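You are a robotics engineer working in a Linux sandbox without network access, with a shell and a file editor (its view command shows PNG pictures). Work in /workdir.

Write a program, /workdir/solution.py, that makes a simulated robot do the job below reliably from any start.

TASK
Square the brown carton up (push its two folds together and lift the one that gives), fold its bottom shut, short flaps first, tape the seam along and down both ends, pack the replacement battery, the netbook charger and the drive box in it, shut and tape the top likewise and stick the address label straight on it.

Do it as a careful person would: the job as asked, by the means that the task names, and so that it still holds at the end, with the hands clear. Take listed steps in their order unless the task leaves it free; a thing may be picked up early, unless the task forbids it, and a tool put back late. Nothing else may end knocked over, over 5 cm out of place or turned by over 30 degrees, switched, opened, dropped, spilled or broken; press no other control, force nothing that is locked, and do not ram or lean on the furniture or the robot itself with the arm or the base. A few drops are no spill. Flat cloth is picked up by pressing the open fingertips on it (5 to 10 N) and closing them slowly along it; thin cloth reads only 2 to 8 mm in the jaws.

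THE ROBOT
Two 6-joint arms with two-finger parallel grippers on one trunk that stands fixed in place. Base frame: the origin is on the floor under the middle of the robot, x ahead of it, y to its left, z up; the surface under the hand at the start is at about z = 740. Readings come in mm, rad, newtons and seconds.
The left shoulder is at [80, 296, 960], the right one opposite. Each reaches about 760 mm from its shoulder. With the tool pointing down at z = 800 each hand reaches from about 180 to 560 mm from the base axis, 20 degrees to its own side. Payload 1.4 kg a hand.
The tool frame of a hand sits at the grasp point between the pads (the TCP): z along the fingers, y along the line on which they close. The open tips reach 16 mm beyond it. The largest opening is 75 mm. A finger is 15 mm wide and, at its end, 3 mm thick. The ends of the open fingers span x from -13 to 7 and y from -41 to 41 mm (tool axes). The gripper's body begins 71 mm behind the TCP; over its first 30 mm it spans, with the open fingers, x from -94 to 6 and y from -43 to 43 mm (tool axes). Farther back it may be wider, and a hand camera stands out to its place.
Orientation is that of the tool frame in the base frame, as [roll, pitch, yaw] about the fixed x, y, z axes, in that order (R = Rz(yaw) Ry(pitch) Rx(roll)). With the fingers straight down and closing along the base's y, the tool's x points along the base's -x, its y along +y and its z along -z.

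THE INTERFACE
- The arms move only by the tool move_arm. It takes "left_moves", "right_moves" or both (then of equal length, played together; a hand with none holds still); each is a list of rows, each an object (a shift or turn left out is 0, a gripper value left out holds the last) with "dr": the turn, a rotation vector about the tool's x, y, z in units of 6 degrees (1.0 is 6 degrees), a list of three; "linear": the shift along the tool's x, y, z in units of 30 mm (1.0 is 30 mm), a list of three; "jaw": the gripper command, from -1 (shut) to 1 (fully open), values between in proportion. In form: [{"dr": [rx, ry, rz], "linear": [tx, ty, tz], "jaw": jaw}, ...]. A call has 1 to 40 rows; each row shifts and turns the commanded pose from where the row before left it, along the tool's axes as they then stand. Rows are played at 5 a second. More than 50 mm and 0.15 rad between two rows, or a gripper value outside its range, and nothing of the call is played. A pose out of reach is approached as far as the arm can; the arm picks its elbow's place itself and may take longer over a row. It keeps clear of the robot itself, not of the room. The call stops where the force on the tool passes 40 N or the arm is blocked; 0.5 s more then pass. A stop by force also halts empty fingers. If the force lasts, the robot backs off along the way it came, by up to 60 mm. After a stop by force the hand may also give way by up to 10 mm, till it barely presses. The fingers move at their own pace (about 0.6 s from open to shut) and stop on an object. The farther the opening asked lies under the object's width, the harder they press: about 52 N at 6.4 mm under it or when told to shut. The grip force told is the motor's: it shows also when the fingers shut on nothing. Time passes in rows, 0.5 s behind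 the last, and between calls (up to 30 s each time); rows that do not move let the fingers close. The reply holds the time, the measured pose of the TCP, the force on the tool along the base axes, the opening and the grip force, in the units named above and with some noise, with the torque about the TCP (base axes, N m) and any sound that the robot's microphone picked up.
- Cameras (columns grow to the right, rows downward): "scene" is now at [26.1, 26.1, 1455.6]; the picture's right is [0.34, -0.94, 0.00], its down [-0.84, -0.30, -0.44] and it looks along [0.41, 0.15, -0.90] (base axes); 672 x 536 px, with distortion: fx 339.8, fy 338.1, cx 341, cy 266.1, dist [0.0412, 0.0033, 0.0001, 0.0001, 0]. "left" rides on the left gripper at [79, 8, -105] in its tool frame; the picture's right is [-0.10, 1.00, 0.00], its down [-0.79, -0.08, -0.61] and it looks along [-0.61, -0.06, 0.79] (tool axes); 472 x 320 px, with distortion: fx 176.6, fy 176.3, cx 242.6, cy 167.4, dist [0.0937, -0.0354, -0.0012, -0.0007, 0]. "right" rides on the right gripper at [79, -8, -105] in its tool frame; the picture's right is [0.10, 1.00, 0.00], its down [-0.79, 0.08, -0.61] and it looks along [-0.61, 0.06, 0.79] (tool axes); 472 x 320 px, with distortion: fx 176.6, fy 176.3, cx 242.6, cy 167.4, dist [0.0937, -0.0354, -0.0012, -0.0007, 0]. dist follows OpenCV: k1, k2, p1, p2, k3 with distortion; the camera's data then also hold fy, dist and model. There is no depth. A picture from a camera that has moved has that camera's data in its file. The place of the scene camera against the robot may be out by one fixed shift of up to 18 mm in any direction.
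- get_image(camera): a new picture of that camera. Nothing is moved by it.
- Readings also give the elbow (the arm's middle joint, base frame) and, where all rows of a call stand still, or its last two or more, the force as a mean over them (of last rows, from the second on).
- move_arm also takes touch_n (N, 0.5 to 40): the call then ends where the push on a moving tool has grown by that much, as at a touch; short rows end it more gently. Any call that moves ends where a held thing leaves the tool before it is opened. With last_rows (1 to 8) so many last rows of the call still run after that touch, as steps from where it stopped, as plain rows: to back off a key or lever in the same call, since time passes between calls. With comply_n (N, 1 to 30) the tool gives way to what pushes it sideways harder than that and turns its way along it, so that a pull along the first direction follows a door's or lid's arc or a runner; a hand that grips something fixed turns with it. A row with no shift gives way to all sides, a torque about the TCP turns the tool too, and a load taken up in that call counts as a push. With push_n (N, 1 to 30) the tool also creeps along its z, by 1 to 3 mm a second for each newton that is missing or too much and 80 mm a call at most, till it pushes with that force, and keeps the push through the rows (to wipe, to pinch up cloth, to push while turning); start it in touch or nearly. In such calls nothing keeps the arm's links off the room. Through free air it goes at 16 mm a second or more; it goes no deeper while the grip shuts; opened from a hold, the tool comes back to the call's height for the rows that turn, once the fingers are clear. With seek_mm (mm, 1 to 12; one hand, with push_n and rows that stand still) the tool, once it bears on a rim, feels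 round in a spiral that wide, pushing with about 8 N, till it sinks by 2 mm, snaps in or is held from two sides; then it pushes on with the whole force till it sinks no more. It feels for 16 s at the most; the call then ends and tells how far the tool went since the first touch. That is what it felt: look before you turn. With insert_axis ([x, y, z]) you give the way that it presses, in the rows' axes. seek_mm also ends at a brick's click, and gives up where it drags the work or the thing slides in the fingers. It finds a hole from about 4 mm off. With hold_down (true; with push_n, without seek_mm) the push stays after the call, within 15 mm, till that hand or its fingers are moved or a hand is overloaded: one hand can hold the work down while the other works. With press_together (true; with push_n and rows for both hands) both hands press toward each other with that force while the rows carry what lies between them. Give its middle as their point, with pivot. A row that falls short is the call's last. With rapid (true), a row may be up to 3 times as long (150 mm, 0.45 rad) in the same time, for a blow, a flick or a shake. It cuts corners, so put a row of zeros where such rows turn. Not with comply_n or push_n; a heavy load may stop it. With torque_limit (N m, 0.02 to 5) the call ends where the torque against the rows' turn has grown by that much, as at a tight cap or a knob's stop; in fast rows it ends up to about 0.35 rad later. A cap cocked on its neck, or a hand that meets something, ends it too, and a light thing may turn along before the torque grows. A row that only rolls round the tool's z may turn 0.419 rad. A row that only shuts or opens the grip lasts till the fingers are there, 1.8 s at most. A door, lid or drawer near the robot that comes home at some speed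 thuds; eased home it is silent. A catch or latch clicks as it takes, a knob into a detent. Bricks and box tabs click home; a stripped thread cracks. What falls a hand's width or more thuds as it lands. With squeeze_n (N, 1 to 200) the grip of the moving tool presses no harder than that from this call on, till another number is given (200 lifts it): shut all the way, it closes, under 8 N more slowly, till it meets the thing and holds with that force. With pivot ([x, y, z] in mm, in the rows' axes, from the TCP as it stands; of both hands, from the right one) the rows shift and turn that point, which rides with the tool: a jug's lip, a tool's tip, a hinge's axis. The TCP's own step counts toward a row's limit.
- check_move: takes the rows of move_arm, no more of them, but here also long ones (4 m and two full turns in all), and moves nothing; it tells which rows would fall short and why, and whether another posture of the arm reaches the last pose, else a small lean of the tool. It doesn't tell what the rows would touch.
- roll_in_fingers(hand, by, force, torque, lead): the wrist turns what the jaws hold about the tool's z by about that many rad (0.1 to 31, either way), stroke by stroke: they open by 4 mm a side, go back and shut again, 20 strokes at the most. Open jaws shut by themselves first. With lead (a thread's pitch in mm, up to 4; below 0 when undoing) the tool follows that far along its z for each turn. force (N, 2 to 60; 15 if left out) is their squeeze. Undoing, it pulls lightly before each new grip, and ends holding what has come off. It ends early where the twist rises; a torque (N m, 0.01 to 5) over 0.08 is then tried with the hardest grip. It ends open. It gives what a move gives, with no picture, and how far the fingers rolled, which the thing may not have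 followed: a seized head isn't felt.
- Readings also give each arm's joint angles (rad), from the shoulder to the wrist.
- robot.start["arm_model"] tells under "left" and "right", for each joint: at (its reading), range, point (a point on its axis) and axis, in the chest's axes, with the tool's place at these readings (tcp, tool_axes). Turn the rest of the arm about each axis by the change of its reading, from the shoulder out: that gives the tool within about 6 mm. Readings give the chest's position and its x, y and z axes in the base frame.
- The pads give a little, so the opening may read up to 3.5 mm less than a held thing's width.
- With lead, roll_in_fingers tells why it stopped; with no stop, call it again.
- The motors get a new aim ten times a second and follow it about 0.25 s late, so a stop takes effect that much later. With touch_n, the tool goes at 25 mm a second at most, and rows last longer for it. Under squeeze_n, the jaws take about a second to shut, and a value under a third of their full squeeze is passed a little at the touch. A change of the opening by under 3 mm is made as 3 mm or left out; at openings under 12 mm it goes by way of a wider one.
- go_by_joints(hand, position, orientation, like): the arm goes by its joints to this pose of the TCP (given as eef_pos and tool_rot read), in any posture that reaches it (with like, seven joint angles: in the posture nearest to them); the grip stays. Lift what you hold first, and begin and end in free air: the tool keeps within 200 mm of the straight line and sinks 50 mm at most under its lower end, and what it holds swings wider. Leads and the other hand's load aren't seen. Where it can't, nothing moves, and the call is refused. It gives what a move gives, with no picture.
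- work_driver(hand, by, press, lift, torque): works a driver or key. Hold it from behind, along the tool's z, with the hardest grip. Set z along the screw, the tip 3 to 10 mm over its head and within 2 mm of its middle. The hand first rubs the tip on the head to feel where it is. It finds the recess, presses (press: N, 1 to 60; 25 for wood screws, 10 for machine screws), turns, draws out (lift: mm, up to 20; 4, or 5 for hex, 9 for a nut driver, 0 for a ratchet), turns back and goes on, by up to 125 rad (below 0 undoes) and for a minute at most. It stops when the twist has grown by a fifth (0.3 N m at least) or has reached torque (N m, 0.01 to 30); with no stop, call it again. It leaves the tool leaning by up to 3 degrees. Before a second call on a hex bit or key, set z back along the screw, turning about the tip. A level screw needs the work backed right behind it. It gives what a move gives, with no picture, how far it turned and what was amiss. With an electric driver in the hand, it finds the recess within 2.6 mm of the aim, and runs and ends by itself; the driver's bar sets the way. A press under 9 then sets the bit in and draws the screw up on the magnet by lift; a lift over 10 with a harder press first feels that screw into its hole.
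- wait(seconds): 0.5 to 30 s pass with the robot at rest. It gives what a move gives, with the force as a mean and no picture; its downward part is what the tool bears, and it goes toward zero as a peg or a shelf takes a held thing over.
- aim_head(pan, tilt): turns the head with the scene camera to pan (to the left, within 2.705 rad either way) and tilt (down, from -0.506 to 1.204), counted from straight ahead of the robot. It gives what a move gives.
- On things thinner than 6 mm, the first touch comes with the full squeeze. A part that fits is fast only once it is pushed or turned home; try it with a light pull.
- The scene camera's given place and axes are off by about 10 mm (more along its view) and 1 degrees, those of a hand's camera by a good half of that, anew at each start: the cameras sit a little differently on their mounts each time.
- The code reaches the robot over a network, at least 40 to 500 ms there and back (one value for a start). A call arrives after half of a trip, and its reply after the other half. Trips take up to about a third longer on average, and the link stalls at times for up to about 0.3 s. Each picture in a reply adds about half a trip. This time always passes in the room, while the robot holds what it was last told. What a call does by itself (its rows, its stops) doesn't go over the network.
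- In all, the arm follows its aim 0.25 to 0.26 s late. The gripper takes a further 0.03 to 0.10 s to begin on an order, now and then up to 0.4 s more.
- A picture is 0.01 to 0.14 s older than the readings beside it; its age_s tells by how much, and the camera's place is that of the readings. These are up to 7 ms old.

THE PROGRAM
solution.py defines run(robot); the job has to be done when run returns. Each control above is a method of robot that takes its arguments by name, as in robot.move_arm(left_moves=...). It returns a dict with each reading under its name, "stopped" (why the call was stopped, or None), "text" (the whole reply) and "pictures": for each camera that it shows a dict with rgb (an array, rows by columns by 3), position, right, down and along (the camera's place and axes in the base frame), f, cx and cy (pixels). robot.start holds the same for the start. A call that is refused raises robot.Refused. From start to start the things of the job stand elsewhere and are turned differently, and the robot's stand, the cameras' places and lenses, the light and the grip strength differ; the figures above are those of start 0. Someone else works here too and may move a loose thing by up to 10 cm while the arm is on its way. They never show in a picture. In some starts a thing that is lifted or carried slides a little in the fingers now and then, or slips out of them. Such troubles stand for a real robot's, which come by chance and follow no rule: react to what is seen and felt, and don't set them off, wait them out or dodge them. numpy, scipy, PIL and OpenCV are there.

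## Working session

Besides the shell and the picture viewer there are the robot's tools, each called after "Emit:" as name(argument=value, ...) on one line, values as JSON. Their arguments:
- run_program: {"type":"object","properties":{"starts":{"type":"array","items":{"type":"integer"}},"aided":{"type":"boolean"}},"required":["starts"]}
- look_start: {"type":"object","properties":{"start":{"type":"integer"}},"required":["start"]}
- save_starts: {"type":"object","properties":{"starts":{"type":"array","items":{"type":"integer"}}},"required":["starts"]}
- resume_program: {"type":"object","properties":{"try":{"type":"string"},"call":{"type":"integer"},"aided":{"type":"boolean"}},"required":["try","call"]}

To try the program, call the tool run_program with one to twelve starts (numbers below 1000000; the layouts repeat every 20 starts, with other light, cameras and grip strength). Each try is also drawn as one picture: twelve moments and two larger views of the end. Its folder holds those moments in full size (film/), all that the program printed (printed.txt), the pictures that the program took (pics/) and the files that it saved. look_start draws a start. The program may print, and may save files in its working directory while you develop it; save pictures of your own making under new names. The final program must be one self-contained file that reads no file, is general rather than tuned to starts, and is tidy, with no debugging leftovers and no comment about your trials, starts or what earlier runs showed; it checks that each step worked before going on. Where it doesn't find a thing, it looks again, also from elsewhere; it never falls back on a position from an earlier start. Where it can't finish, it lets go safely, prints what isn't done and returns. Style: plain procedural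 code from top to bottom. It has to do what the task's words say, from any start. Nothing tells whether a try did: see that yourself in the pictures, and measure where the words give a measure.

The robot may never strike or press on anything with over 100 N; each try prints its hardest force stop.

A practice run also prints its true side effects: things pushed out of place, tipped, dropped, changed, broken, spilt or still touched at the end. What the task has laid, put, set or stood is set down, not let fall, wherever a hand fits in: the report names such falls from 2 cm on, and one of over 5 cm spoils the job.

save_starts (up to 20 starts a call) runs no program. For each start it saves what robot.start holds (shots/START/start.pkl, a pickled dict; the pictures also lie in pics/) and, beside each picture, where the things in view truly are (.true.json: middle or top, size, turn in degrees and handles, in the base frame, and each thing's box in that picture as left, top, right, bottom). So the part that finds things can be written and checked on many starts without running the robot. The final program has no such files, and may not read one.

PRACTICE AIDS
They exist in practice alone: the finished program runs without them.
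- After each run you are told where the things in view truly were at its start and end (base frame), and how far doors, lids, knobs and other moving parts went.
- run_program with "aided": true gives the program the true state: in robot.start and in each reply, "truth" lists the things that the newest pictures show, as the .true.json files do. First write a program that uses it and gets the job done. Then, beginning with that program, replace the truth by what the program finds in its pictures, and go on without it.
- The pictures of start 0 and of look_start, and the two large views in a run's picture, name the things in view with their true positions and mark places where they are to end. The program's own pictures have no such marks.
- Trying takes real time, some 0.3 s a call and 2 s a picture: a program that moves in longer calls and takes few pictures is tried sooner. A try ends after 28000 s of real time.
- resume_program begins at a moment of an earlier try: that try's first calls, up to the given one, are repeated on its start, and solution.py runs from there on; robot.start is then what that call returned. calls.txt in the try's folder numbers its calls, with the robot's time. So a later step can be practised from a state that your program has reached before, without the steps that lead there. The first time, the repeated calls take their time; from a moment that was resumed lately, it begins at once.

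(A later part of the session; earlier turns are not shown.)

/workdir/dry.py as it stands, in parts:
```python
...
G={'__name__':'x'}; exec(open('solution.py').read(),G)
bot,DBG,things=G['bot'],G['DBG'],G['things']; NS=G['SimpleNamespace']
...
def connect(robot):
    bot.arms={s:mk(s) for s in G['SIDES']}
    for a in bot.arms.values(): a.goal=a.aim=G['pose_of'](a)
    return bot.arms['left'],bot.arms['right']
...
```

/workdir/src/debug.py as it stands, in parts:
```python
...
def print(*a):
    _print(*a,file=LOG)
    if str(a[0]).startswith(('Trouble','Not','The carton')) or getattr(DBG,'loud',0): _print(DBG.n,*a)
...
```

```bash
cd /workdir && cat src/tape.py src/main.py; head -30 tmp/d16.txt
```

```text
# ---------------------------------------------------------------- taping
# The tape is laid along +x of the standing carton's frame: up the first end wall, over the top and down the last.

ROLLER = vec(141, -50.3, 29)        # its middle, in the gun's frame
UP_THE_FIRST_END = [(-140, -36, 78, 0, 0), (-134, -36, 78, 0, 0), (-126, -36, 78, 1, 0), (-125, -36, 78, 6, 0), (-125, -26, 76, 6, 1),
                    (-125, -13, 74, 5, 1), (-126, -11, 73, 0, 1), (-126, 18, 72, 0, 0), (-102, 19, 70, 0, 0), (-97, 13, 70, 0, -1),
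                    (-95, 12, 69, 1, -6), (-85, 12, 68, 1, -11)]
ALONG_THE_TOP = [(-55, 12, 65, 1, -11), (-20, 12, 60, 1, -11), (20, 12, 54, 1, -11)]
DOWN_THE_LAST_END = [(60, 12, 49, 1, -11), (85, 12, 45, 1, -10), (98, 12, 44, 1, -6),
                     (100, 13, 43, 0, -1), (112, 17, 42, 0, 0), (130, 12, 42, 0, 0), (129, -14, 42, 0, 0), (125, -17, 42, -1, 0),
                     (125, -19, 42, -5, 0), (125, -32, 43, -5, -1), (125, -44, 44, -5, -1), (126, -42, 46, -1, 0), (127, -40, 58, -1, 0),
                     (135, -40, 72, 0, 0), (160, -35, 72, 0, 0)]


def gun_grip(lean, camera_side, x):
    """A hand's pose on the gun's handle, in the gun's frame."""
    return vec(x, -18, 29), tool_axes(turn(-Y, lean) @ -Z, X * camera_side)


TURNING_GRIP = gun_grip(0, -1, -52)
ASTRIDE = np.array([turn(Y, lean) @ tool_axes(-Z, X * side) for lean in range(-45, 46, 15) for side in (1, -1)])     # a finger on each long flap


def rolling(grip, roller, elevation):
    """The hand that holds the gun with its roller at a place and its handle raised by an angle."""
    axes = turn(-Y, elevation) @ axes_of(-X, Z, Y)
    return roller + axes @ (grip[0] - ROLLER), axes @ grip[1]


def tape_poses(grip, top):
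    """The hand at the turning points of a run of tape."""
    return [rolling(grip, vec(x, 0, top + z), elevation) for x, z, elevation in (
        (-138, -40, 78), (-125, -40, 78), (-125, 12, 72), (-85, 12, 68), (-30, 12, 61), (20, 12, 54), (100, 12, 44), (125, 12, 43), (125, -48, 44), (135, -48, 72))]


def with_gun(grip):
    return imagined(bot.arms["right"], holds=held_balls(MODELS["gun"], grip, 40), jaw=22)


def holding_push(state, top, first):
    """The holding hand pushes against the roller, lest the carton tip. It needs more to hold the flaps down too, and on the empty carton."""
    return frame_of(state)[1] @ vec(-1.5 if first else 3, 0, -9 - 4 * first - 3 * (top > 120))


def holder(state, top, grip, first):
    """The ease and the pose of the left hand that holds the carton down for the first or the second half of the run."""
    if first:
        tilt, camera_side, along = grid_of(range(15, 61, 5), (1, -1), range(0, 81, 10)).T
        poses = tip_pose(np.c_[along, 0 * along, top + 0 * along], turn(Y, tilt) @ tool_axes(-Z, X * camera_side[:, None]))
    else:
        R = tools((20, 35, 50, 62), 30, 45)
        poses = tip_pose(np.repeat([vec(x, -54, top) for x in (-85, -60, -30, 0)], len(R), 0), np.tile(R, (4, 1, 1)))
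    arm, stages = with_gun(grip), tape_poses(grip, top)
    partner = body(arm, joints_for(arm, *placed(state, stacked(stages[:4] if first else stages[5:])))[0]).reshape(-1, 4)
    ease = np.minimum(*[ease_of(bot.arms["left"], placed(state, raised(poses, z)), (), partner, 40 * first, ITEMS + ("carton", "gun")) for z in (0, 50)])
    ease = np.min([ease, box_gap(balls_at(poses, HAND), part(Z * top / 2, (113, 73, top / 2), CARD)).min(1) + 5,
                   pressing_ease(bot.arms["left"], placed(state, poses), holding_push(state, top, first))], axis=0)
    k = np.argmax(np.minimum(ease, 15) - tilt_of(poses[1]) / 10)
    return ease[k], (poses[0][k], poses[1][k])


def work_place():
    """Where the long flaps are best folded and taped, and the grip on the gun for it."""
    states = grid_of(range(380, 501, 15), range(-200, 141, 20), range(140, 181, 5))
    clear, in_way = room_for(states, balls_of([part(Z * 40, (113, 73, 40), CARD)]))
    grips = [gun_grip(lean, 1, -38) for lean in (0, 10, 20)]
    ease = np.array([least_ease(with_gun(grip), states, tape_poses(grip, 164) + tape_poses(grip, 97), 22, (), ("gun",)) for grip in grips])
    score = np.minimum(np.minimum(ease.max(0), clear - 5), 20) - in_way / 2 - np.abs(states[:, 2] - 150 - states[:, 1].clip(0) / 6) / 12
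    score -= (states[:, 1] + 350 - bot.table[1]).clip(0) / 30
    options, flat = [], things["carton"]
    for _ in range(40):
        k = score.argmax()
        grip = grips[ease[:, k].argmax()]
        new_thing("carton", *states[k], model=taped(94))
        rest = min([label_plan()[0] + 5] + [holder(states[k], top, grip, first)[0] for first in (True, False) for top in (164, 97)])
        options.append((min(ease[:, k].max(), clear[k], rest, 14) - len(options) / 20, states[k], grip,ease[:,k],clear[k],rest))
        score = score - (14 - min(rest, 14)) * np.exp(-apart(states, states[k]) / 25) / 2 - 99 * (apart(states, states[k]) == 0)
        if options[-1][0] > 12:
            break
    things["carton"] = flat
    print('work',len(options),*[max(options, key=lambda option: option[0])[i] for i in (1,3,4,5)])
    return max(options, key=lambda option: option[0])[1:3]


def lifting_ease(states, grip):
    poses = placed(states, grip)
    return np.minimum(*[ease_of(bot.arms["right"], pose, ("table",), NOBODY, 50, ITEMS + ("gun", "carton")) for pose in (poses, backed(poses, 55))])


def ready_place():
    """Where the gun is laid, turned to the left, so that the hand can take it the way it needs for taping."""
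    home = things["gun"].state
    states = home + grid_of(range(-120, 61, 15), range(-60, 61, 15), range(20, 111, 10))
    balls = placed_balls(states, balls_of(MODELS["gun"], 40))
    work = part(vec(*bot.work[:2], TABLE), (150, 120, 99), CARD, 1, turn(Z, bot.work[2]))
    ease = np.min([lifting_ease(states, bot.grip), lifting_ease(states, TURNING_GRIP), box_gap(balls, work).min(1),
                   gaps(balls, skip=ITEMS + ("gun", "carton", "table")).min(1), on_table(balls).min(1) + 40,
                   balls[..., 1].min(1) - home[1] + 195], axis=0)
    k=np.argmax(np.minimum(ease, 20) - apart(states, home) / 30); print('ready',home,states[k],ease[k],lifting_ease(home[None],TURNING_GRIP))
    return states[np.argmax(np.minimum(ease, 20) - apart(states, home) / 30)]


def take_gun(grip):
    left, right = bot.arms.values()
    park(left)
    if not any(take(right, "gun", grip, 50, vec(21.5), 200, (4.5, vec(20, 0, 29))) for _ in range(4)):
        raise Trouble("the tape gun could not be gripped")
    go(right, *raised(right.goal, 40), step=8)


def turn_gun(goal):
    """Lay the gun down in another state. Tells the one that it was in."""
    right = bot.arms["right"]
    clear(placed_balls(goal, balls_of(MODELS["gun"])))
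    take_gun(TURNING_GRIP)
    state = right.held.state
    put_down(right, goal)
    return state


def roll(state, top, grip, stops, off):
    """Take the roller through stops: its place along the seam and over the top, the handle's rise, and its push along and up.

    off is by how much the roller has been found to run beside its command; it is kept up to date, and so is the carton's place.
    The tape is heard to rip off its roll while it is being laid; this is counted for each end and for the top."""
    right = bot.arms["right"]
    for last, stop in zip(stops, stops[1:]):
        (origin, axes), push = frame_of(state), vec(stop[3], 0, stop[4])
        steps = np.linspace(last[:3], stop[:3], int(size((vec(*stop) - last)[:3] * vec(1, 1, 2)) / 5) + 3)[1:]
        path = [placed(state, rolling(grip, vec(x, 0, top + z) - off, elevation)) for x, z, elevation in steps]
        bot.heard = ""
        stopped = follow((right, path, axes @ push), learn=False, rest=2)
        bot.rips[1 + (stop[0] > 120) - (stop[0] < -120)] += bot.heard.count("rip")
        bot.rips[1] *= "snap" not in bot.heard or stop[0] > 125
        p, R = pose_of(right)
        error = (p + R @ right.point - origin) @ axes - vec(stop[0], 0, top + stop[1])
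        print('  ',stop[:2],error.round(),(felt(right)@axes).round())
        if stopped or size(error) > 22:
            raise Trouble("the tape gun ran off its way")
        off += 0.5 * error * (np.abs(push) < 3)
        state[:2] += axes[:2, 0] * error[0] * 0.5 * (abs(push[0]) >= 3)


def can_be_taped(state, top):
    return apart(state, bot.work) < 14 or 2 < min(least_ease(with_gun(bot.grip), state[None, :3], tape_poses(bot.grip, top), 22, (), ("gun",))[0],
                                                  *[holder(state[:3], top, bot.grip, first)[0] for first in (True, False)])


def tape():
    """Hold the long flaps shut and run a strip of tape along their seam and down both ends."""
    left, right = bot.arms.values()
    carton = things["carton"]
    carton.state[2] = facing(bot.work, carton.state)[2]
    top, grip = carton.state[3] + 3, bot.grip
    if not can_be_taped(carton.state, top):
        clear(swept(carton.state, bot.work, (113, 73, 30)))
        slide("carton", bot.work, [Z * (top + 12)], 60, 4, ASTRIDE)
    take_gun(grip)
    for _ in range(3):
        state = carton.state[:3].copy()
        if not can_be_taped(state, top):
            raise Trouble("the carton is out of the tape gun's reach")
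        first, second = (placed(state, holder(state, top, grip, first)[1]) for first in (True, False))
        travel(right, placed(state, rolling(grip, vec(-150, 0, top + 25), 75)))
        left.jaw = 50
        reach(left, raised(first, 58))
        if still_there("carton"):
            break
    else:
        raise Trouble("the carton does not stay in its place")
    go(left, *raised(first, 36), step=8)
    left.jaw = 30
    stopped = follow((left, line(left.goal, first, 5), -Z * 7), ramp=50, learn=False) or press(left, [first] * 5, holding_push(state, top, True), slack=True); brief(left); print(tilt_of(first[1]),(first[0]-frame_of(state)[0])@frame_of(state)[1]); cshow('held',DBG.aid)
    if stopped or lag(left) > 14:
        raise Trouble("the long flaps could not be held shut")
    carton.state[6:8] = 90
    settle(right)
    grip = grip_seen(right, "gun", grip, ("right", "left", "scene")); heldshow()
    right.point = (ROLLER - grip[0]) @ grip[1]
    for x, z in ((-150, -56), (-140, -36)):
        go(right, *placed(state, rolling(grip, vec(x, 0, top + z), 78)), step=7)
    brief(right); settle(right, within=3); brief(right)
    off = np.zeros(3)
    roll(state, top, grip, UP_THE_FIRST_END, off)
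    snap('left','t1')
    let_off(left, Z * 45)
    left.jaw = 0
    park(left)
    roll(state, top, grip, UP_THE_FIRST_END[-1:] + ALONG_THE_TOP, off)
    reach(left, raised(second, 30))
    go(left, *second, step=6, learn=False)
    press(left, [second] * 5, holding_push(state, top, False), slack=True); brief(left); print(tilt_of(second[1]),(second[0]-frame_of(state)[0])@frame_of(state)[1])
    roll(state, top, grip, ALONG_THE_TOP[-1:] + DOWN_THE_LAST_END, off)
    right.point = TIP
    let_off(left, Z * 50)
    park(left)
    carton.state[:3] = state
    right.held.grip = grip
    put_down(right, right.held.state); print('rips',bot.rips)
    if (bot.rips < (1, 5, 2)).any():
        raise Trouble("the tape did not stick all the way")
    bot.rips[:] = 0
    new_thing("carton", *state, model=taped(top - 3))
    locate("carton")

# ---------------------------------------------------------------- the job

def plan_places():
    """Choose the places for the work as if the items were not there; they are moved out of the way."""
    real = dict(things)
    for name in ITEMS:
        del things[name]
    bot.work, bot.grip = work_place()
    squaring, gun = squaring_place(), new_thing("gun", *ready_place())
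    tipping, bot.packing = tipping_place(bot.work), packing_place()
    bot.packing_grips = packing_grips(bot.packing)
    upturned, upright = landing(squaring, 161, bot.work)[3], landing(on_its_side(tipping), 94, bot.packing)[3]
    bot.needed = [placed_balls(squaring, squaring_space()), placed_balls(tipping, tipping_space()), balls_of(parts_of(gun))]
    bot.needed += [swept(a, facing(a, b), (122, 85, 30)) for a, b in (
        (upturned, bot.work), (bot.work, tipping), (upright, bot.packing), (bot.packing, bot.work))]
    things.update(real)


def make_room():
    """Move the items that lie where the carton will be needed, while all are still easy to get at."""
    for name in ITEMS:
        if min(item_gap(name, things[name].state[None], zone)[0] for zone in bot.needed) < 10:
            move_item(name, bot.needed[0], None, items_after(name))


def square_up():
    carton = things["carton"]
    for force in (21, 25, 28):
        if things["carton"].model is not MODELS["carton"]:
            return
        for _ in range(3):
            place = squaring_place()
            clear(placed_balls(place, squaring_space()))
            if apart(place, carton.state) < 1:
                break
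            shove(place)
            if apart(place, carton.state) < 12:
                break
        if open_carton(force):
            return
        locate("carton")
    raise Trouble("the carton does not open")


def stand_on_end():
    carton = things["carton"]
    if carton.model is lying and not stand_up(bot.work if carton.state[3] > 120 else packing_place()):
        raise Trouble("the jaws missed or lost the carton's flap")


def shut_short_flaps():
    if not fold_short_flaps():
        raise Trouble("a short flap did not go down")


def shut_long_flaps():
    if not fold_long_flaps():
        raise Trouble("a long flap did not go down")


def ready_the_gun():
    bot.home = turn_gun(ready_place())


def put_the_gun_back():
    turn_gun(bot.home)


STEPS = (("plan the work", plan_places), ("make room", make_room), ("square the carton up", square_up), ("stand it bottom up", stand_on_end),
         ("fold the bottom's short flaps", shut_short_flaps), ("fold the bottom's long flaps", shut_long_flaps),
         ("lay the tape gun ready", ready_the_gun), ("tape the bottom", tape), ("tip the carton over", tip_over),
         ("stand it upright", stand_on_end), ("pack it", pack), ("fold the top's short flaps", shut_short_flaps),
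         ("fold the top's long flaps", shut_long_flaps), ("tape the top", tape), ("put the tape gun back", put_the_gun_back),
         ("stick the label on", label))


def let_go():
    """Bring both hands clear, after putting what they hold back where it came from."""
    for arm in bot.arms.values():
        arm.point = TIP
        if not arm.held and arm.jaw < 5 and 0.5 < arm.width < 9:
            set_jaw(arm, 20)
        here = pose_of(arm)
        if gaps(body(arm, arm.q)).min() < 20:
            let_off(arm, Z * 35 - here[1][:, 2] * 25)
    for arm in sorted(bot.arms.values(), key=lambda arm: bool(arm.held)):
        if arm.held:
            put_down(arm, arm.held.state)
        park(arm)


def attempt(step):
    """Do a step, from a fresh look at the table, and try it again if it goes wrong. Tells whether it is done."""
    for _ in range(3):
        try:
            look_round()
            step()
            return True
        except (Trouble, bot.robot.Refused) as trouble:
            print("Trouble:", trouble)
        with suppress(Trouble, bot.robot.Refused):
            let_go()
    return False


def run(robot):
    connect(robot)
    try:
        survey()
    except (Trouble, robot.Refused) as trouble:
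        print("Nothing is done:", trouble)
        return
    for k, (_, step) in enumerate(STEPS):
        if not attempt(step):
            if step is label and any(len(arm.holds) for arm in bot.arms.values()):
                with suppress(Trouble, robot.Refused):
                    return_label()
            print("Not done:", "; ".join(name for name, _ in STEPS[k:]))
            return
    print("The carton is packed, taped and labelled.")
(np.float64(240.0), np.float64(305.0)) {'leaflet': array([812.,  57., -89.]), 'feeder': array([ 676., -274., -110.]), 'gun': array([ 547., -494.,   15.]), 'carton': array([352., -86., -89.]), 'drive box': array([ 559., -116.,   18.]), 'battery': array([551., 196.,  45.]), 'charger': array([355., 201., 100.])}
===== 0 plan the work t None
work 9 [440.  60. 160.] [ 9.3 28.1 11.5] 143.69323396400677 12.953193984392541
ready [ 547.  -493.8   15.1] [ 517.  -493.8   45.1] 20.86756588366941 [-52.7]
tipping [380. 100. 180.] score 8 way 0 tools 28
===== 1 make room t None
move battery 10 left [551. 196.  45.] [527. 267. -15.] 15.0 ('charger', 'drive box')
take battery left 44.2
move charger 12 left [355. 201. 100.] [277. 267. 100.] 0.0 ('drive box',)
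take charger left 38.0
move drive box -8 right [ 559. -116.   18.] [ 577. -141.   63.] 15.0 ()
take drive box right 55.0
===== 2 square the carton up t None
   touch -7.000848871363701 -7.999670138150691
   at -5.505273152171185 -0.00019840229992951208
===== 3 stand it bottom up t None
landing 12.155581241327146 right 1 [ 390. -120.  -90.]
3
===== 4 fold the bottom's short flaps t None
tools 24 [ 5.  0. -9.] [-9.  0. -5.] [-5. -0. -9.] [ 9.  0. -5.]
     [140. 140.] [ 0.   4.3 -3.6] [ 0. -0.  0.] [ 0.  -4.3 -3.6] [0. 0. 0.]
     [148. 148.] [ 0.   4.7 -3. ] [ 0. -0.  0.] [ 0.  -4.7 -3. ] [0. 0. 0.]
     [148. 148.] [ 0.   4.7 -3. ] [ 0. -0.  0.] [ 0.  -4.7 -3. ] [0. 0. 0.]
===== 5 fold the bottom's long flaps t None
drag [ 390. -120.  -90.] [440.  60. -20.] left -1.0 -1.0 -30.0 0.0 170 16
tools 26 [ 4. -6. -7.] [-6. -7.  4.] [ 0.  7. -7.] [ 9. -4. -4.]
     [ 2.3  6.4 -1.8] [0. 0. 0.] [-2.3 -6.4 -1. ] [-0. -0.  0.]
     [ 2.1  5.8 -4.2] [0. 0. 0.] [-2.1 -5.8 -0.9] [-0. -0.  0.]
     [-2.3 -6.4 -1.8] [-0. -0.  0.] [ 2.3  6.4 -3. ] [0. 0. 0.]
     [-2.1 -5.8 -4.2] [-0. -0.  0.] [ 2.1  5.8 -2.8] [0. 0. 0.]
```

```bash
cd /workdir && cat src/handle.py
```

```text
# ---------------------------------------------------------------- finding, sliding and carrying things

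def refit(view, thing, widest):
    """Fit a thing to a view, looking for it farther and farther off. Tells the share of its edges that fit."""
    expected, found = thing.state.copy(), []
    spread = vec(12, 12, 8, 0.01, 4, 4, 8, 8, 3)[:len(expected)]
    for reach, turns in ((0, ()), (35, np.arange(-20, 21, 4)), (125, np.arange(-48, 49, 6)), (300, np.arange(-90, 90, 7.5))):
        if reach <= widest and (not found or max(fit for fit, _ in found) < 0.64):
            thing.state = expected.copy()
            if reach:
                search(view, thing, expected[0] + vec(-reach, reach), expected[1] + vec(-reach, reach), expected[2] + turns)
            fit = adjust([view], [thing], [(thing.state, thing.state.copy(), spread)], (8, 5, 3))[0]
            found.append((fit - min(apart(thing.state, expected), 120) / 1500, thing.state))
    fit, thing.state = max(found, key=lambda one: one[0])
    if fit<0.6 or len(found)>1 or not callable(thing.model) and fit<0.7: print('   fit',thing.name,view.camera,*['%.2f'%f for f,_ in found],thing.state)
    if fit < 0.42:
        thing.state = expected
    return fit


def locate(name, camera="scene"):
    """Find a thing anew, also where it has been moved. Tells how far it lay from where it was thought to be."""
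    thing = things[name]
    expected = thing.state.copy()
    if camera == "scene" or refit(look(camera), thing, 125) < 0.42:
        park(*[arm for arm in bot.arms.values() if not len(arm.holds)])
        if refit(look("scene"), thing, 300) < 0.42:
            raise Trouble("the %s is not to be seen" % name)
        if camera != "scene":
            return np.inf
    return apart(thing.state, expected)


def still_there(name):
    """Whether a thing is where it was, as far as it shows past the arms. If not, it is found anew; a false alarm is kept in mind."""
    thing = things[name]
    expected = thing.state.copy()
    refit(look("scene"), thing, 125)
    seen, thing.state = thing.state, expected
    if min(apart(seen, expected), apart(seen, thing.mirage)) < 12:
        return True
    if locate(name) < 12:
        thing.mirage = seen
    return False


def has_changed(before):
    """Whether the picture shows the carton as it is now thought to be, rather than as it was before. It is found anew."""
    park(*bot.arms.values())
    view, after = look("scene"), things["carton"]
    fit = refit(view, after, 125)
    things["carton"] = before
    if fit < 0.55 and refit(view, before, 125) > max(fit + 0.1, 0.5):
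        return False
    things["carton"] = after
    if fit < 0.42:
        locate("carton")
    return True


def look_round():
    """See whether things are still where they were, and find those that have been moved or have fallen."""
    park(*bot.arms.values())
    view = look("scene")
    for thing in things.values():
        expected = thing.state.copy()
        if thing.name == "carton":
            refit(view, thing, 125)
        elif refit(view, thing, 0) > 0.5 or refit(view, thing, 125) < 0.6 or apart(thing.state, expected) < 12:
            thing.state = expected
        else: print('moved',thing.name,expected,thing.state)


def apart(a, b):
    """The distance between two states, with a degree counted as 1.5 mm."""
    return size((a[..., :3] - b[..., :3]) * vec(1, 1, 1.5))


def tip_pose(point, R, at=TIP):
    return point - apply(R, at), R


def backed(pose, by):
    """A pose drawn back along the fingers."""
    return pose[0] - pose[1][..., 2] * by, pose[1]


def raised(pose, by):
    return pose[0] + Z * by, pose[1]


def reach(arm, pose):
    travel(arm, pose)
    settle(arm)


def press(arm, path, push, **options):
    """Follow a path in touch with something."""
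    return follow((arm, path, push), learn=False, **options)


def leave(*moves):
    """Stop pushing and leave from where the hands have got to. Each move is an arm and its shift."""
    poses = [pose_of(arm) for arm, _ in moves]
    follow(*[(arm, [(p, R)] * 2 + line((p, R), (p + by, R), 12), np.zeros(3)) for (arm, by), (p, R) in zip(moves, poses)], learn=False)


def let_off(arm, by):
    leave((arm, by))


def tools(tilts, turns=30, rolls=30):
    """Tool orientations at these angles from straight down, leaning to all sides and rolled all ways."""
    return np.array([turn(Z, az) @ turn(-Y, tilt) @ turn(Z, roll) @ tool_axes(-Z, X) for tilt in tilts
                     for az in (range(0, 360, turns) if tilt else (0,)) for roll in range(0, 360, rolls)])


def tilt_of(R):
    return np.degrees(np.arccos(np.clip(-R[..., 2, 2], -1, 1)))


def states_between(a, b, step=8.0):
    return a[:3] + (b[:3] - a[:3]) * np.r_[0, eased(int(apart(a, b) / step) + 2)][:, None]


def rub(moves, force):
    """Press fingertips on a thing, take it along and leave it. Each move is an arm and its poses."""
    def nearer(arm, end):
        p, R = pose_of(arm)
        return arm.goal[0] + (end[0] - p) * vec(1, 1, 0), turn(Z, np.degrees(rotvec(end[1] @ R.T)[2])) @ arm.goal[1]

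    follow(*[(arm, line(arm.goal, raised(path[0], 8), 10)) for arm, path in moves])
    follow(*[(arm, line(arm.goal, path[0], 4) + path[:1] * 2, -Z * force) for arm, path in moves], learn=False)
    follow(*[(arm, path, (unit(path[-1][0] - path[0][0] + 1e-6) / 2 - Z) * force) for arm, path in moves], learn=False)
    for _ in range(2):
        follow(*[(arm, line(arm.goal, nearer(arm, path[-1]), 4), arm.push) for arm, path in moves], learn=False)
    follow(*[(arm, [pose_of(arm)] * 2, -Z * force * 0.8) for arm, _ in moves], learn=False)
    leave(*[(arm, Z * 50) for arm, _ in moves])


def on_spots(spots, R):
    """The poses of all these orientations with the lowest edge of the fingertips on each of some spots."""
    return tuple(np.concatenate(one) for one in zip(*[tip_pose(spot + Z * 7.5 * np.abs(R[:, 2, :1]), R) for spot in spots]))


def slide(name, goal, spots, jaw, force=5, R=tools((0, 15, 30, 42))):
    """Slide a thing to a goal state by pressing the fingertips on one of some spots of its top."""
    thing = things[name]
    flat = thing.model is MODELS[name]
    poses = on_spots(spots, R[np.abs(R[:, 2, 1]) * jaw < 1])
    for _ in range(3):
        ends = placed(np.array([thing.state[:3], goal[:3]])[:, None], poses)
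        ease = {side: np.min([ease_of(arm, raised(ends, z), (name, "table"), NOBODY, jaw) for z in (0, 50)], axis=(0, 1)).clip(None, 20) - tilt_of(poses[1]) / 8
                for side, arm in bot.arms.items()}
        arm = bot.arms[max(SIDES, key=lambda side: ease[side].max())]
        pose = picked(poses, ease[arm.side].argmax())
        if ease[arm.side].max() < -4:
            raise Trouble("the %s is out of reach" % name)
        park(other(arm))
        arm.jaw = jaw
        reach(arm, raised(placed(thing.state, pose), 50))
        if locate(name, arm.side) > 25 if flat else not still_there(name):
            continue
        rub([(arm, [placed(state, pose) for state in states_between(thing.state, goal)])], force)
        thing.state[:3] = goal[:3]; cshow('slid',DBG.aid)
        locate(name, arm.side if flat else "scene")
        if apart(thing.state, goal) < 14:
            break


def item_grips(name, tilts=range(-45, 46, 15), shifts=(0,)):
    """Poses of a hand that holds an item across its width, in the item's frame."""
    flip, tilt, shift = grid_of((1, -1), tilts, shifts).T
    R = turn(Y, tilt) @ tool_axes(-Z, X * flip[:, None])
    height = 4 + 7.5 * np.abs(R[:, 2, 0]) + max(0, 2 * MODELS[name][0][2][2] - 22)
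    return tip_pose(np.c_[shift, 0 * shift, height] + R[:, :, 2] * vec(8, 0, 0), R)


def open_for(name):
    return min(75, 2 * MODELS[name][0][2][1] + 20)


def held_balls(model, grip, spacing=28):
    balls = balls_of(model, spacing)
    return np.c_[(balls[:, :3] - grip[0]) @ grip[1], np.full(len(balls), 2.0)]


def grip_seen(arm, name, grip, cameras):
    """The hand's pose in the frame of what it holds, as some cameras show it: the thing may have slid between the pads."""
    views, (p, R) = [look(camera) for camera in cameras], pose_of(arm)

    def slid(by):
        return shifted(grip, np.r_[grip[1] @ by[:3], grip[1] @ np.radians(by[3:])])

    def model(by):
        at, axes = slid(by)[0], R @ slid(by)[1].T
        return [(p + axes @ (middle - at) - Z * TABLE, axes @ own, *rest) for middle, own, *rest in MODELS[name]]

    thing = SimpleNamespace(model=model, state=np.zeros(9))
    free = [(thing.state, 0, vec(1e-3, 1e-3, 1e-3, 6, 0.7, 5, 0.7, 4, 0.7))] + [(view.nudge, 0, 2 * NUDGE_SPREAD) for view in views]
    fits = adjust(views, [thing], free, (9, 6, 4, 3))
    print('   in hand',name,cameras,np.round(fits,2),thing.state[3:]); DBG.held=thing
    return slid(thing.state[3:]) if max(fits) > 0.4 else grip


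def take(arm, name, grip, jaw, widths, squeeze, load):
    """Grip a thing. Tells whether it is in the hand; it is not if it had been moved or the jaws missed it."""
    thing = things[name]
    arm.jaw = jaw
    reach(arm, backed(placed(thing.state, grip), 55))
    if locate(name, arm.side) > 20:
        return False
    pose = placed(thing.state, grip)
    go(arm, *backed(pose, 30), step=10)
    stopped = go(arm, *pose, step=7)
    settle(arm)
    set_jaw(arm, 0, squeeze_n=squeeze)
    print('take',name,arm.side,arm.width)
    if stopped or np.abs(arm.width - widths).min() > 5:
        set_jaw(arm, jaw)
        go(arm, *backed(pose, 55), step=10, learn=False)
        return False
    arm.holds, arm.load = held_balls(MODELS[name], grip), (load[0], (load[1] - grip[0]) @ grip[1])
    arm.held = SimpleNamespace(name=name, state=things.pop(name).state, grip=grip, jaw=jaw, width=arm.width)
    return True


def dropped(arm):
    """Note that what the hand held now lies somewhere under it, on the table or in the open carton. Tells its name."""
    held, carton = arm.held, things["carton"]
    p, R = pose_of(arm)
    axes = R @ held.grip[1].T
    p = p - axes @ held.grip[0]
    origin, carton_axes = frame_of(carton.state)
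    inside = carton.model is standing and carton.state[3] < 120 and (np.abs((p - origin) @ carton_axes)[:2] < HALF[:2]).all()
    if held.name not in ITEMS or not inside:
        new_thing(held.name, *p[:2], np.degrees(np.arctan2(axes[1, 0], axes[0, 0])))
    arm.held, arm.holds, arm.load = None, (), None
    return held.name


def set_down(arm, pose, jaw):
    """Lower what the hand holds from a little above a pose till it rests, and open the jaws."""
    go(arm, *raised(pose, 2), step=6, learn=False)
    arm.load = None
    press(arm, [raised(pose, 1), pose, pose], np.zeros(3))
    arm.held, arm.holds = None, ()
    set_jaw(arm, jaw)


def put_down(arm, goal):
    """Lay what the hand holds on the table."""
    held = arm.held
    travel(arm, raised(placed(goal, held.grip), 40))
    pose = placed(goal, grip_seen(arm, held.name, held.grip, (arm.side,)))
    go(arm, *raised(pose, 20), step=8)
    settle(arm)
    set_down(arm, pose, held.jaw)
    new_thing(held.name, *goal)
    go(arm, *backed(pose, 55), step=10)
    locate(held.name, arm.side); tshow(held.name)


WEIGHTS = {"battery": 3.0, "charger": 1.8, "drive box": 1.3}


def take_item(arm, name, grip):
    half = MODELS[name][0][2]
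    return take(arm, name, grip, open_for(name), 2 * half[1:] - 1, 14 if name == "drive box" else 35, (WEIGHTS[name], Z * half[2]))


def grip_ease(arm, name, states, grips, without=()):
    """The ease of each grip on an item in each state."""
    poses = placed(states[:, None], grips)
    return np.minimum(*[ease_of(arm, pose, ("table",), NOBODY, open_for(name), without + (name,)) for pose in (poses, backed(poses, 55))])


def fetch_nearer(name):
    """Slide an item that no grip reaches to where one does."""
    now, balls = things[name].state, balls_of(MODELS[name])
    states = now + grid_of(range(-135, 76, 15), range(-75, 76, 15), (0,))
    ease = np.min([np.max([grip_ease(arm, name, states, item_grips(name)).max(1) for arm in bot.arms.values()], axis=0),
                   on_table(placed_balls(states, balls)).min(1) + 20] + [
                   gaps(placed_balls(on_way, balls), skip=(name, "table")).min(1) + 5 for on_way in (states, (states + now) / 2)], axis=0)
    slide(name, states[np.argmax(np.minimum(ease, 20) - apart(states, now) / 20)], [Z * 2 * MODELS[name][0][2][2]], 0)


def hindrance(name, states):
    """How much an item lies in the way of later steps, for each of its states."""
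    return sum(np.clip(5 - item_gap(name, states, zone) / 7, 0, 5) for zone in bot.needed)


def awkwardness(name, states):
    """How hard it will be for the left hand to take an item for packing, beside the carton as it then stands."""
    new_thing("open carton", *bot.packing, 94, 0, 0, 0, 0, 0, model=standing)
    ease = [grip_ease(bot.arms["left"], name, states, grips, ITEMS + ("carton",)).max(1) for grips in (bot.packing_grips[name], item_grips(name))]
    del things["open carton"]
    return 5 * (ease[0] < 10) + 8 * (np.maximum(*ease) < 10)


def best_move(name, zone, handy, movable):
    """The best way to put an item down outside a zone: score, arm, grip and goal. The movable items may have to give way."""
    grips, now = item_grips(name), things[name].state
    states = grid_of(np.arange(bot.table[0] + 12, 600, 25), np.arange(bot.table[1] - 14, -400, -24), now[2] + np.arange(-90, 91, 15))
    states = states[(item_gap(name, states, zone) > 16) & (apart(states, now) > 20)]
    spread = placed_balls(states, balls_of(MODELS[name], 50))
    room = gaps(spread, skip=movable + (name, "table")).min(1)
    cost = apart(states, now) / 100 + np.clip(50 - room, 0, 30) / 6 + sum(3 * (thing_gap(spread, things[item]).min(1) < 35) for item in movable)
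    cost += 99 * ((room < 20) | (on_table(spread).min(1) < -12)) + (0 if handy else hindrance(name, states))
    states, cost = (a[np.argsort(cost)[:min(1200, (cost < 99).sum())]] for a in (states, cost))
    if handy:
        cost += sum(40 * (grip_ease(bot.arms["left"], name, states, some, movable).max(1) < 10) for some in (handy, grips))
    else:
        cost += awkwardness(name, states)
    options = [(-np.inf, None, None, None)]
    for arm in bot.arms.values():
        here = np.minimum(grip_ease(arm, name, now[None], grips)[0], 18)
        if here.max() > 2 and len(states):
            some = picked(grips, here > 2)
            ease = np.minimum(grip_ease(arm, name, states, some, movable), here[here > 2])
            score = ease * 0.7 - 100 * (ease < 2) - cost[:, None] - tilt_of(some[1]) / 12
            i, k = np.unravel_index(score.argmax(), score.shape)
            options.append((score[i, k], arm, picked(some, k), states[i]))
    return max(options, key=lambda option: option[0])


def move_item(name, zone, handy=None, movable=()):
    """Put an item down outside a zone; if there is room, also off the places needed later and where it is handy for packing.

    With handy, some grips, it goes where the left hand can take it by one of these, or else at all."""
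    for _ in range(6):
        score, arm, grip, goal = best_move(name, zone, handy, movable)
        if arm is None:
            print('fetch',name,things[name].state)
            fetch_nearer(name)
            continue
        print('move',name,round(score),arm.side,things[name].state.round(),goal.round(),tilt_of(grip[1]).round(),movable)
        if score < -70:
            raise Trouble("no room for the " + name)
        now = things[name].state[None]
        if not handy and item_gap(name, now, zone) > 10 and hindrance(name, goal[None]) > hindrance(name, now) - 2:
            return
        place = placed_balls(goal, balls_of([part(Z, MODELS[name][0][2] + vec(12, 20, 0), UNSEEN)], 14))
        in_way = [item for item in movable if item_gap(item, things[item].state[None], place) < 10]
        if in_way or movable and grip_ease(arm, name, goal[None], stacked([grip])) < 5:
            for item in in_way:
                move_item(item, np.vstack([zone, place]))
            movable = ()
            continue
        park(other(arm))
        if take_item(arm, name, grip):
            go(arm, *raised(arm.goal, 45), step=10)
            put_down(arm, goal)
            return
    raise Trouble("the %s could not be moved" % name)


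def items_after(name):
    return tuple(item for item in ITEMS[ITEMS.index(name) + 1:] if item in things)


def item_gap(name, states, zone):
    """How far an item lies from the low balls of a zone, for each of its states."""
    low = zone[zone[:, 2] - zone[:, 3] < TABLE + 45]
    cells = np.unique((low[:, :2] / 14).round(), axis=0) * 14
    origin, axes = frame_of(states)
    x, y = np.moveaxis(np.abs((cells - origin[:, None, :2]) @ axes[:, :2, :2]) - MODELS[name][0][2][:2], -1, 0)
    return corner_gap(x, y).min(1)


def clear(zone):
    """Move the items out of a zone."""
    for name in ITEMS:
        if name in things and item_gap(name, things[name].state[None], zone)[0] < 10:
            move_item(name, zone)
```

```bash
cd /workdir && cat dry.py alldry.sh; cat src/things.py | sed -n 1,110p
```

```text
"""dry-run solution.py without the simulator: arms go exactly to their goals, every look confirms the belief. usage: dry.py [layout]"""
import sys,pickle,glob,numpy as np,time
G={'__name__':'x'}; exec(open('solution.py').read(),G)
bot,DBG,things=G['bot'],G['DBG'],G['things']; NS=G['SimpleNamespace']
def mk(side): return NS(side=side,bias=np.zeros(6),drive=np.zeros(6),cal=np.zeros(15),load=None,held=None,holds=(),push=np.zeros(3),point=G['TIP'],jaw=75.,width=75.,q=G['PARKED'].copy(),force=np.zeros(3))
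def call(name,**a): DBG.n+=1; bot.reply={'stopped':None,'heard':'rip'}; return bot.reply
def follow(*moves,**k):
    DBG.n+=1; n=max(len(m[1]) for m in moves); wm,wg,wa,wt=99,99,99,99; bot.heard='rip'
    for i in range(n):
        for arm,path,*push in moves:
            if push: arm.push=np.array(push[0],float)
            arm.goal=path[min(i,len(path)-1)]; arm.q,m=G['joints_for'](arm,*arm.goal); wm=min(wm,np.degrees(m)); arm.aim=arm.goal; arm.width=max(arm.jaw,3)
        B=[G['body'](a,a.q) for a in bot.arms.values()]
        wa=min(wa,G['ball_gap'](*B).min()); wg=min(wg,*[G['trunk_gap'](a,a.q) for a in bot.arms.values()])
        wt=min([wt]+[G['thing_gap'](np.vstack(B),things[t]).min() for t in ('leaflet','feeder') if t in things])
    if wm<-4 or wg<3 or wa<22 or wt<3:
        f=sys._getframe(1); names=[]
        while f and len(names)<3: names.append(f.f_code.co_name); f=f.f_back
        print(f'   !! {DBG.n} {names} {[m[0].side[0] for m in moves]} margin {wm:.0f} trunk {wg:.0f} arms {wa:.0f} fixed {wt:.0f}',np.degrees(moves[0][0].q).round() if wm<2 else '')
def set_jaw(arm,w,**k): arm.jaw=w; arm.width=max(w,sys._getframe(1).f_locals.get('widths',[0 if sys._getframe(1).f_code.co_name=='take_label' else 3])[0])
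def restore(robot,path):
    d=pickle.load(open('/workdir/runs/'+path+'.pkl','rb')); bot.arms={s:mk(s) for s in G['SIDES']}; G['set_world'](d)
    return bot.arms['left'],bot.arms['right'],d['extra']
def connect(robot):
    bot.arms={s:mk(s) for s in G['SIDES']}
    for a in bot.arms.values(): a.goal=a.aim=G['pose_of'](a)
    return bot.arms['left'],bot.arms['right']
def survey():
    exec(open('layouts.py').read(),G); G['glob']=glob; assert G['layout'](int(sys.argv[1]))
nop=lambda *a,**k:None
G.update(felt=lambda a:a.push+1e-3,call=call,follow=follow,restore=restore,set_jaw=set_jaw,connect=connect,survey=survey,look=nop,refit=lambda *a:0.7,grip_seen=lambda a,n,g,c:g,
  **{n:nop for n in 'snap checkpoint brief cshow settle tshow flapshow heldshow errs views lshow nearest laidshow'.split()})
if 'DRY' in G: G['DRY'](G)
DBG.dry=1; G['print']=print; bot.robot=NS(Refused=KeyboardInterrupt,start={}); bot.reply={}; t=time.time(); G['run'](bot.robot); print('dry end, calls',DBG.n,'cpu %.0f'%(time.time()-t))
#!/bin/bash
export OMP_NUM_THREADS=1 OPENBLAS_NUM_THREADS=1
echo "$@" | tr ' ' '\n' | xargs -P2 -I{} sh -c 'python dry.py {} > tmp/d{}.txt 2>&1'
for s in "$@"; do echo "L$s moves $(grep -c '^move ' tmp/d$s.txt) $(tail -1 tmp/d$s.txt) | $(grep '^work' tmp/d$s.txt | cut -c1-70)"; grep '!!\|Trouble\|Not done\|Error' tmp/d$s.txt | grep -v "take_label.*fixed -\?[0-2] " | cut -c1-150 | head -6; done

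# ---------------------------------------------------------------- the things of the job
# A thing has a state (x, y, turn in degrees, then any angles of its own) and a model: a list of parts, or a
# function of those angles that gives one. A part is a box with rounded upright edges and a kind of look.

TABLE = 740.0
DARK, WHITE, CARD, RED, BLUE, PAPER, ROLL, UNSEEN = range(8)
HALF = vec(113, 73, 45.5)       # half the squared carton: along the seam, across it, along its walls
FLAP = 70.0
ITEMS = ("battery", "charger", "drive box")
things = {}


def part(middle, half, kind, bevel=0.5, axes=np.eye(3)):
    return np.array(middle, float), axes, np.array(half, float), kind, bevel


MODELS = {
    "battery": [part((0, 0, 9), (93.5, 22.6, 8.4), DARK, 2)],
    "charger": [part((0, 0, 14), (45.5, 19.5, 12.6), DARK, 4)],
    "drive box": [part((0, 0, 11), (50, 28, 11), BLUE)],
    "feeder": [part((0, 5, 36.2), (60, 56, 36.2), DARK, 3), part((0, -25.2, 75), (38.4, 57.5, 0.2), WHITE)],
    "gun": [part((35.4, 9, 29.4), (53.4, 53.4, 24.4), ROLL, 53.4), part((35.2, 9.1, 54.4), (37.3, 37.3, 0.5), RED, 37.3),
            part((-89.2, -18, 29.9), (64.6, 10.1, 14.3), RED, 5), part((141, -50.3, 28), (11.7, 11.7, 27.5), DARK, 11.7),
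            part((110, -33, 28), (28, 22, 27), UNSEEN, 15), part((-15, -5, 3), (30, 30, 3), UNSEEN, 10)],
    "leaflet": [part((0, -28, 133), (210, 149, 1), PAPER, 0.5, turn(X, 63))],
    "carton": [part((140.8, 0, 6.3), (109.8, 116.2, 5.8), CARD), part((-39.6, 0, 3.7), (70.7, 114.6, 3.5), CARD),
               part((30, 79.5, 12), (2.9, 33, 0.1), DARK), part((30, -80, 12), (2.9, 33, 0.1), DARK)],
}


def flap_axes(inward, angle):
    """The way a flap points when it is folded in by an angle, and the way it moves on."""
    c, s = np.cos(np.radians(angle)), np.sin(np.radians(angle))
    return Z * c + inward * s, inward * c - Z * s


DIM = vec(4, 111.5, 71.5, 67, 108, 72, 71, 70, 113)


def hinges(rim):
    """Middle and inward direction of the hinges of the two short and the two long upper flaps."""
    return [(Z * (rim - DIM[0]) - way * DIM[1], way, 0) for way in (X, -X)] + [(Z * rim - way * DIM[2], way, 0) for way in (Y, -Y)]


def standing(state):
    """The opened carton on end: state is the height of its rim, the angles of its upper flaps and its skew."""
    rim, skew, parts = state[0], turn(Z, -state[5]), []
    for k, (hinge, inward, _) in enumerate(hinges(rim)):
        hinge, inward = (hinge, skew @ inward) if k < 2 else (skew @ hinge, inward)
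        wall = 2 * (hinge[2] - rim + HALF[2])
        panels = [(hinge, *flap_axes(inward, state[1 + k]), DIM[5 + k // 2], DIM[3 + k // 2]), (hinge, -Z, inward, wall, DIM[7 + k // 2]),
                  (hinge - Z * wall, -Z, inward, DIM[5 + k // 2], DIM[3 + k // 2])]
        parts += [part(start + along * length / 2, (length / 2, half, 1.5), CARD, axes=axes_of(along, np.cross(face, along), face))
                  for start, along, face, length, half in panels[:2 + int(rim > 120)]]
    return parts


def lying(state):
    """The same carton on its side, with the flaps of its state toward -y and the middle of its lowest wall as its place."""
    shift, over = turn(Z, -state[5]) @ Y * 71.5 + Y * 1.5 - Z * (state[0] - HALF[2]), turn(X, 90)
    return [(over @ (middle + shift), over @ axes, *rest) for middle, axes, *rest in standing(state)]


def taped(rim):
    return standing([rim, 90, 90, 90, 90, 0])


def new_thing(name, *state, model=None):
    things[name] = SimpleNamespace(name=name, state=vec(*state), model=model or MODELS[name], mirage=np.zeros(3))
    return things[name]


def frame_of(state):
    """The place on the table and the axes that a state stands for."""
    return state[..., :3] * vec(1, 1, 0) + Z * TABLE, about(2, np.radians(state[..., 2]))


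def placed(state, pose):
    """A pose that is given in the frame of a state, in the base frame."""
    origin, axes = frame_of(state)
    return origin + apply(axes, pose[0]), axes @ pose[1]


def placed_balls(state, balls):
    origin, axes = frame_of(state)
    return with_radii(origin[..., None, :] + balls[:, :3] @ back(axes), balls[:, 3])


def with_radii(middles, radii):
    return np.concatenate([middles, np.broadcast_to(np.asarray(radii)[:, None], middles.shape[:-1] + (1,))], -1)


def parts_of(thing, state=None):
    state = thing.state if state is None else state
    origin, axes = frame_of(state)
    model = thing.model(state[3:]) if callable(thing.model) else thing.model
    return [(origin + axes @ middle, axes @ own, *rest) for middle, own, *rest in model]


def balls_of(parts, spacing=28):
    """Points all over the surface of some parts, as balls without a radius."""
    balls = []
    for middle, axes, half, _, bevel in parts:
        grid = np.stack(np.meshgrid(*[np.linspace(-1, 1, int(2 * h / spacing) + 2) for h in half]), -1).reshape(-1, 3)
        grid = grid[np.abs(grid).max(1) == 1] * half
        core = np.clip(grid[:, :2], bevel - half[:2], half[:2] - bevel)
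        grid[:, :2] = core + (grid[:, :2] - core) * (bevel / np.maximum(size(grid[:, :2] - core), bevel))[:, None]
        balls.append(np.c_[middle + grid @ axes.T, np.zeros(len(grid))])
    return np.vstack(balls)
```

```bash
cd /workdir && cat layouts.py && cat > t70.py <<'EOF'
import sys,pickle,glob,numpy as np
src=open('dry.py').read().split("DBG.dry=1")[0]
exec(src)
G['print']=lambda *a,**k:None
connect(None)
exec(open('layouts.py').read(),G); G['glob']=glob
for L in range(20):
    assert G['layout'](L)
    home=things['gun'].state
    out=[]
    for cs in (-1,1):
        out.append([int(G['lifting_ease'](home[None],G['gun_grip'](lean,cs,-52))[0]) for lean in (-30,-20,-10,0,10,20,30)])
    print(L,home.round(),out)
EOF
OMP_NUM_THREADS=1 python t70.py
```

```text
"""layouts as perceived in earlier runs"""
def layout(s):
    things.clear()
    for r in sorted(glob.glob('/workdir/runs/*_start*/ck_survey.pkl'))[::-1]:
        if int(r.split('start')[1].split('/')[0])%20==s:
            d=pickle.load(open(r,'rb')); bot.table=d['bot']['table']
            for n,t in d['things'].items(): new_thing(n,*t['state'])
            return True
    if not os.path.exists(f'/workdir/tmp/ba{s}.pkl'): return False
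    for n,st in pickle.load(open(f'/workdir/tmp/ba{s}.pkl','rb'))['states'].items(): new_thing(n.replace('flat ',''),*st)
    bot.table=(max(205,things['leaflet'].state[0]-600),things['leaflet'].state[1]+260); return True
def top_view(extra=(),label=''):
    k=.3; im=np.full((int(750*k),int(1150*k),3),255,np.uint8); px=lambda p:np.int32(np.round(np.c_[(500-p[:,1])*k,(850-p[:,0])*k]))
    cv2.polylines(im,[px(np.array([[bot.table[0],-700],[bot.table[0],bot.table[1]],[900,bot.table[1]]]))],0,(150,150,150)); cv2.polylines(im,[px(np.array([[160,-425],[160,425]]))],0,(0,0,0))
    for parts,col in [(parts_of(t),{'carton':(30,100,160),'gun':(0,0,255),'feeder':(0,140,0)}.get(n,(0,0,0))) for n,t in things.items()]+list(extra):
        for p in parts: cv2.polylines(im,[cv2.convexHull(px(balls_of([p])))],1,col,1)
    cv2.putText(im,label,(2,im.shape[0]-3),0,.38,(0,0,200)); return im
0 [ 403. -275.   11.] [[5, 26, 47, 67, 60, 36, 9], [-131, -128, -126, -123, -121, -119, -118]]
1 [ 587. -337.   -7.] [[-159, -124, -86, 12, 53, 82, 60], [-142, -142, -142, -142, -142, -142, -142]]
2 [ 433. -442.   -7.] [[-79, 9, 34, 57, 79, 56, 31], [-122, -118, -114, -111, -108, -106, -105]]
3 [ 468. -412.   10.] [[-82, 0, 28, 51, 72, 82, 60], [-107, -101, -95, -90, -86, -84, -83]]
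4 [ 441. -484.   -3.] [[-82, -50, 28, 51, 73, 81, 60], [-111, -106, -100, -95, -92, -89, -88]]
5 [ 477. -435.   -4.] [[-83, -69, 22, 48, 72, 82, 60], [-122, -119, -115, -112, -110, -109, -108]]
6 [ 488. -529.   16.] [[-107, -79, -59, 30, 51, 69, 60], [-83, -75, -67, -61, -56, -54, -52]]
7 [ 497. -479.   17.] [[-99, -70, 8, 36, 57, 76, 60], [-89, -81, -74, -68, -64, -61, -60]]
8 [ 405. -385.   19.] [[8, 28, 46, 63, 73, 54, 35], [-97, -89, -81, -73, -67, -62, -58]]
9 [ 502. -466.    4.] [[-108, -76, 4, 37, 63, 82, 60], [-109, -103, -98, -93, -90, -89, -89]]
10 [ 535. -313.  -10.] [[-111, -76, 6, 40, 68, 82, 60], [-134, -133, -131, -130, -129, -129, -129]]
11 [ 510. -503.    7.] [[-124, -93, -60, 28, 55, 78, 60], [-100, -94, -88, -83, -80, -78, -77]]
12 [ 362. -341.   -2.] [[17, 35, 53, 33, 13, -1, -20], [-131, -129, -126, -123, -120, -118, -116]]
13 [ 460. -370.    2.] [[-84, 6, 32, 56, 78, 78, 59], [-125, -122, -118, -115, -113, -111, -111]]
14 [ 358. -311.   10.] [[19, 37, 55, 35, 15, 1, -20], [-123, -119, -114, -108, -104, -99, -96]]
15 [ 438. -345.   10.] [[-59, 16, 39, 60, 81, 68, 44], [-118, -113, -108, -104, -100, -98, -96]]
16 [ 547. -494.   15.] [[-145, -116, -84, -52, 38, 66, 60], [-95, -86, -79, -74, -71, -69, -68]]
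17 [ 416. -460.   10.] [[-56, 18, 39, 57, 75, 80, 60], [-96, -88, -81, -73, -68, -64, -62]]
18 [ 485. -532.   18.] [[-102, -76, -52, 30, 50, 67, 60], [-80, -71, -63, -57, -52, 0, 2]]
19 [ 432. -495.   12.] [[-78, 8, 31, 51, 68, 82, 60], [-90, -81, -73, -66, -61, -58, -55]]
```

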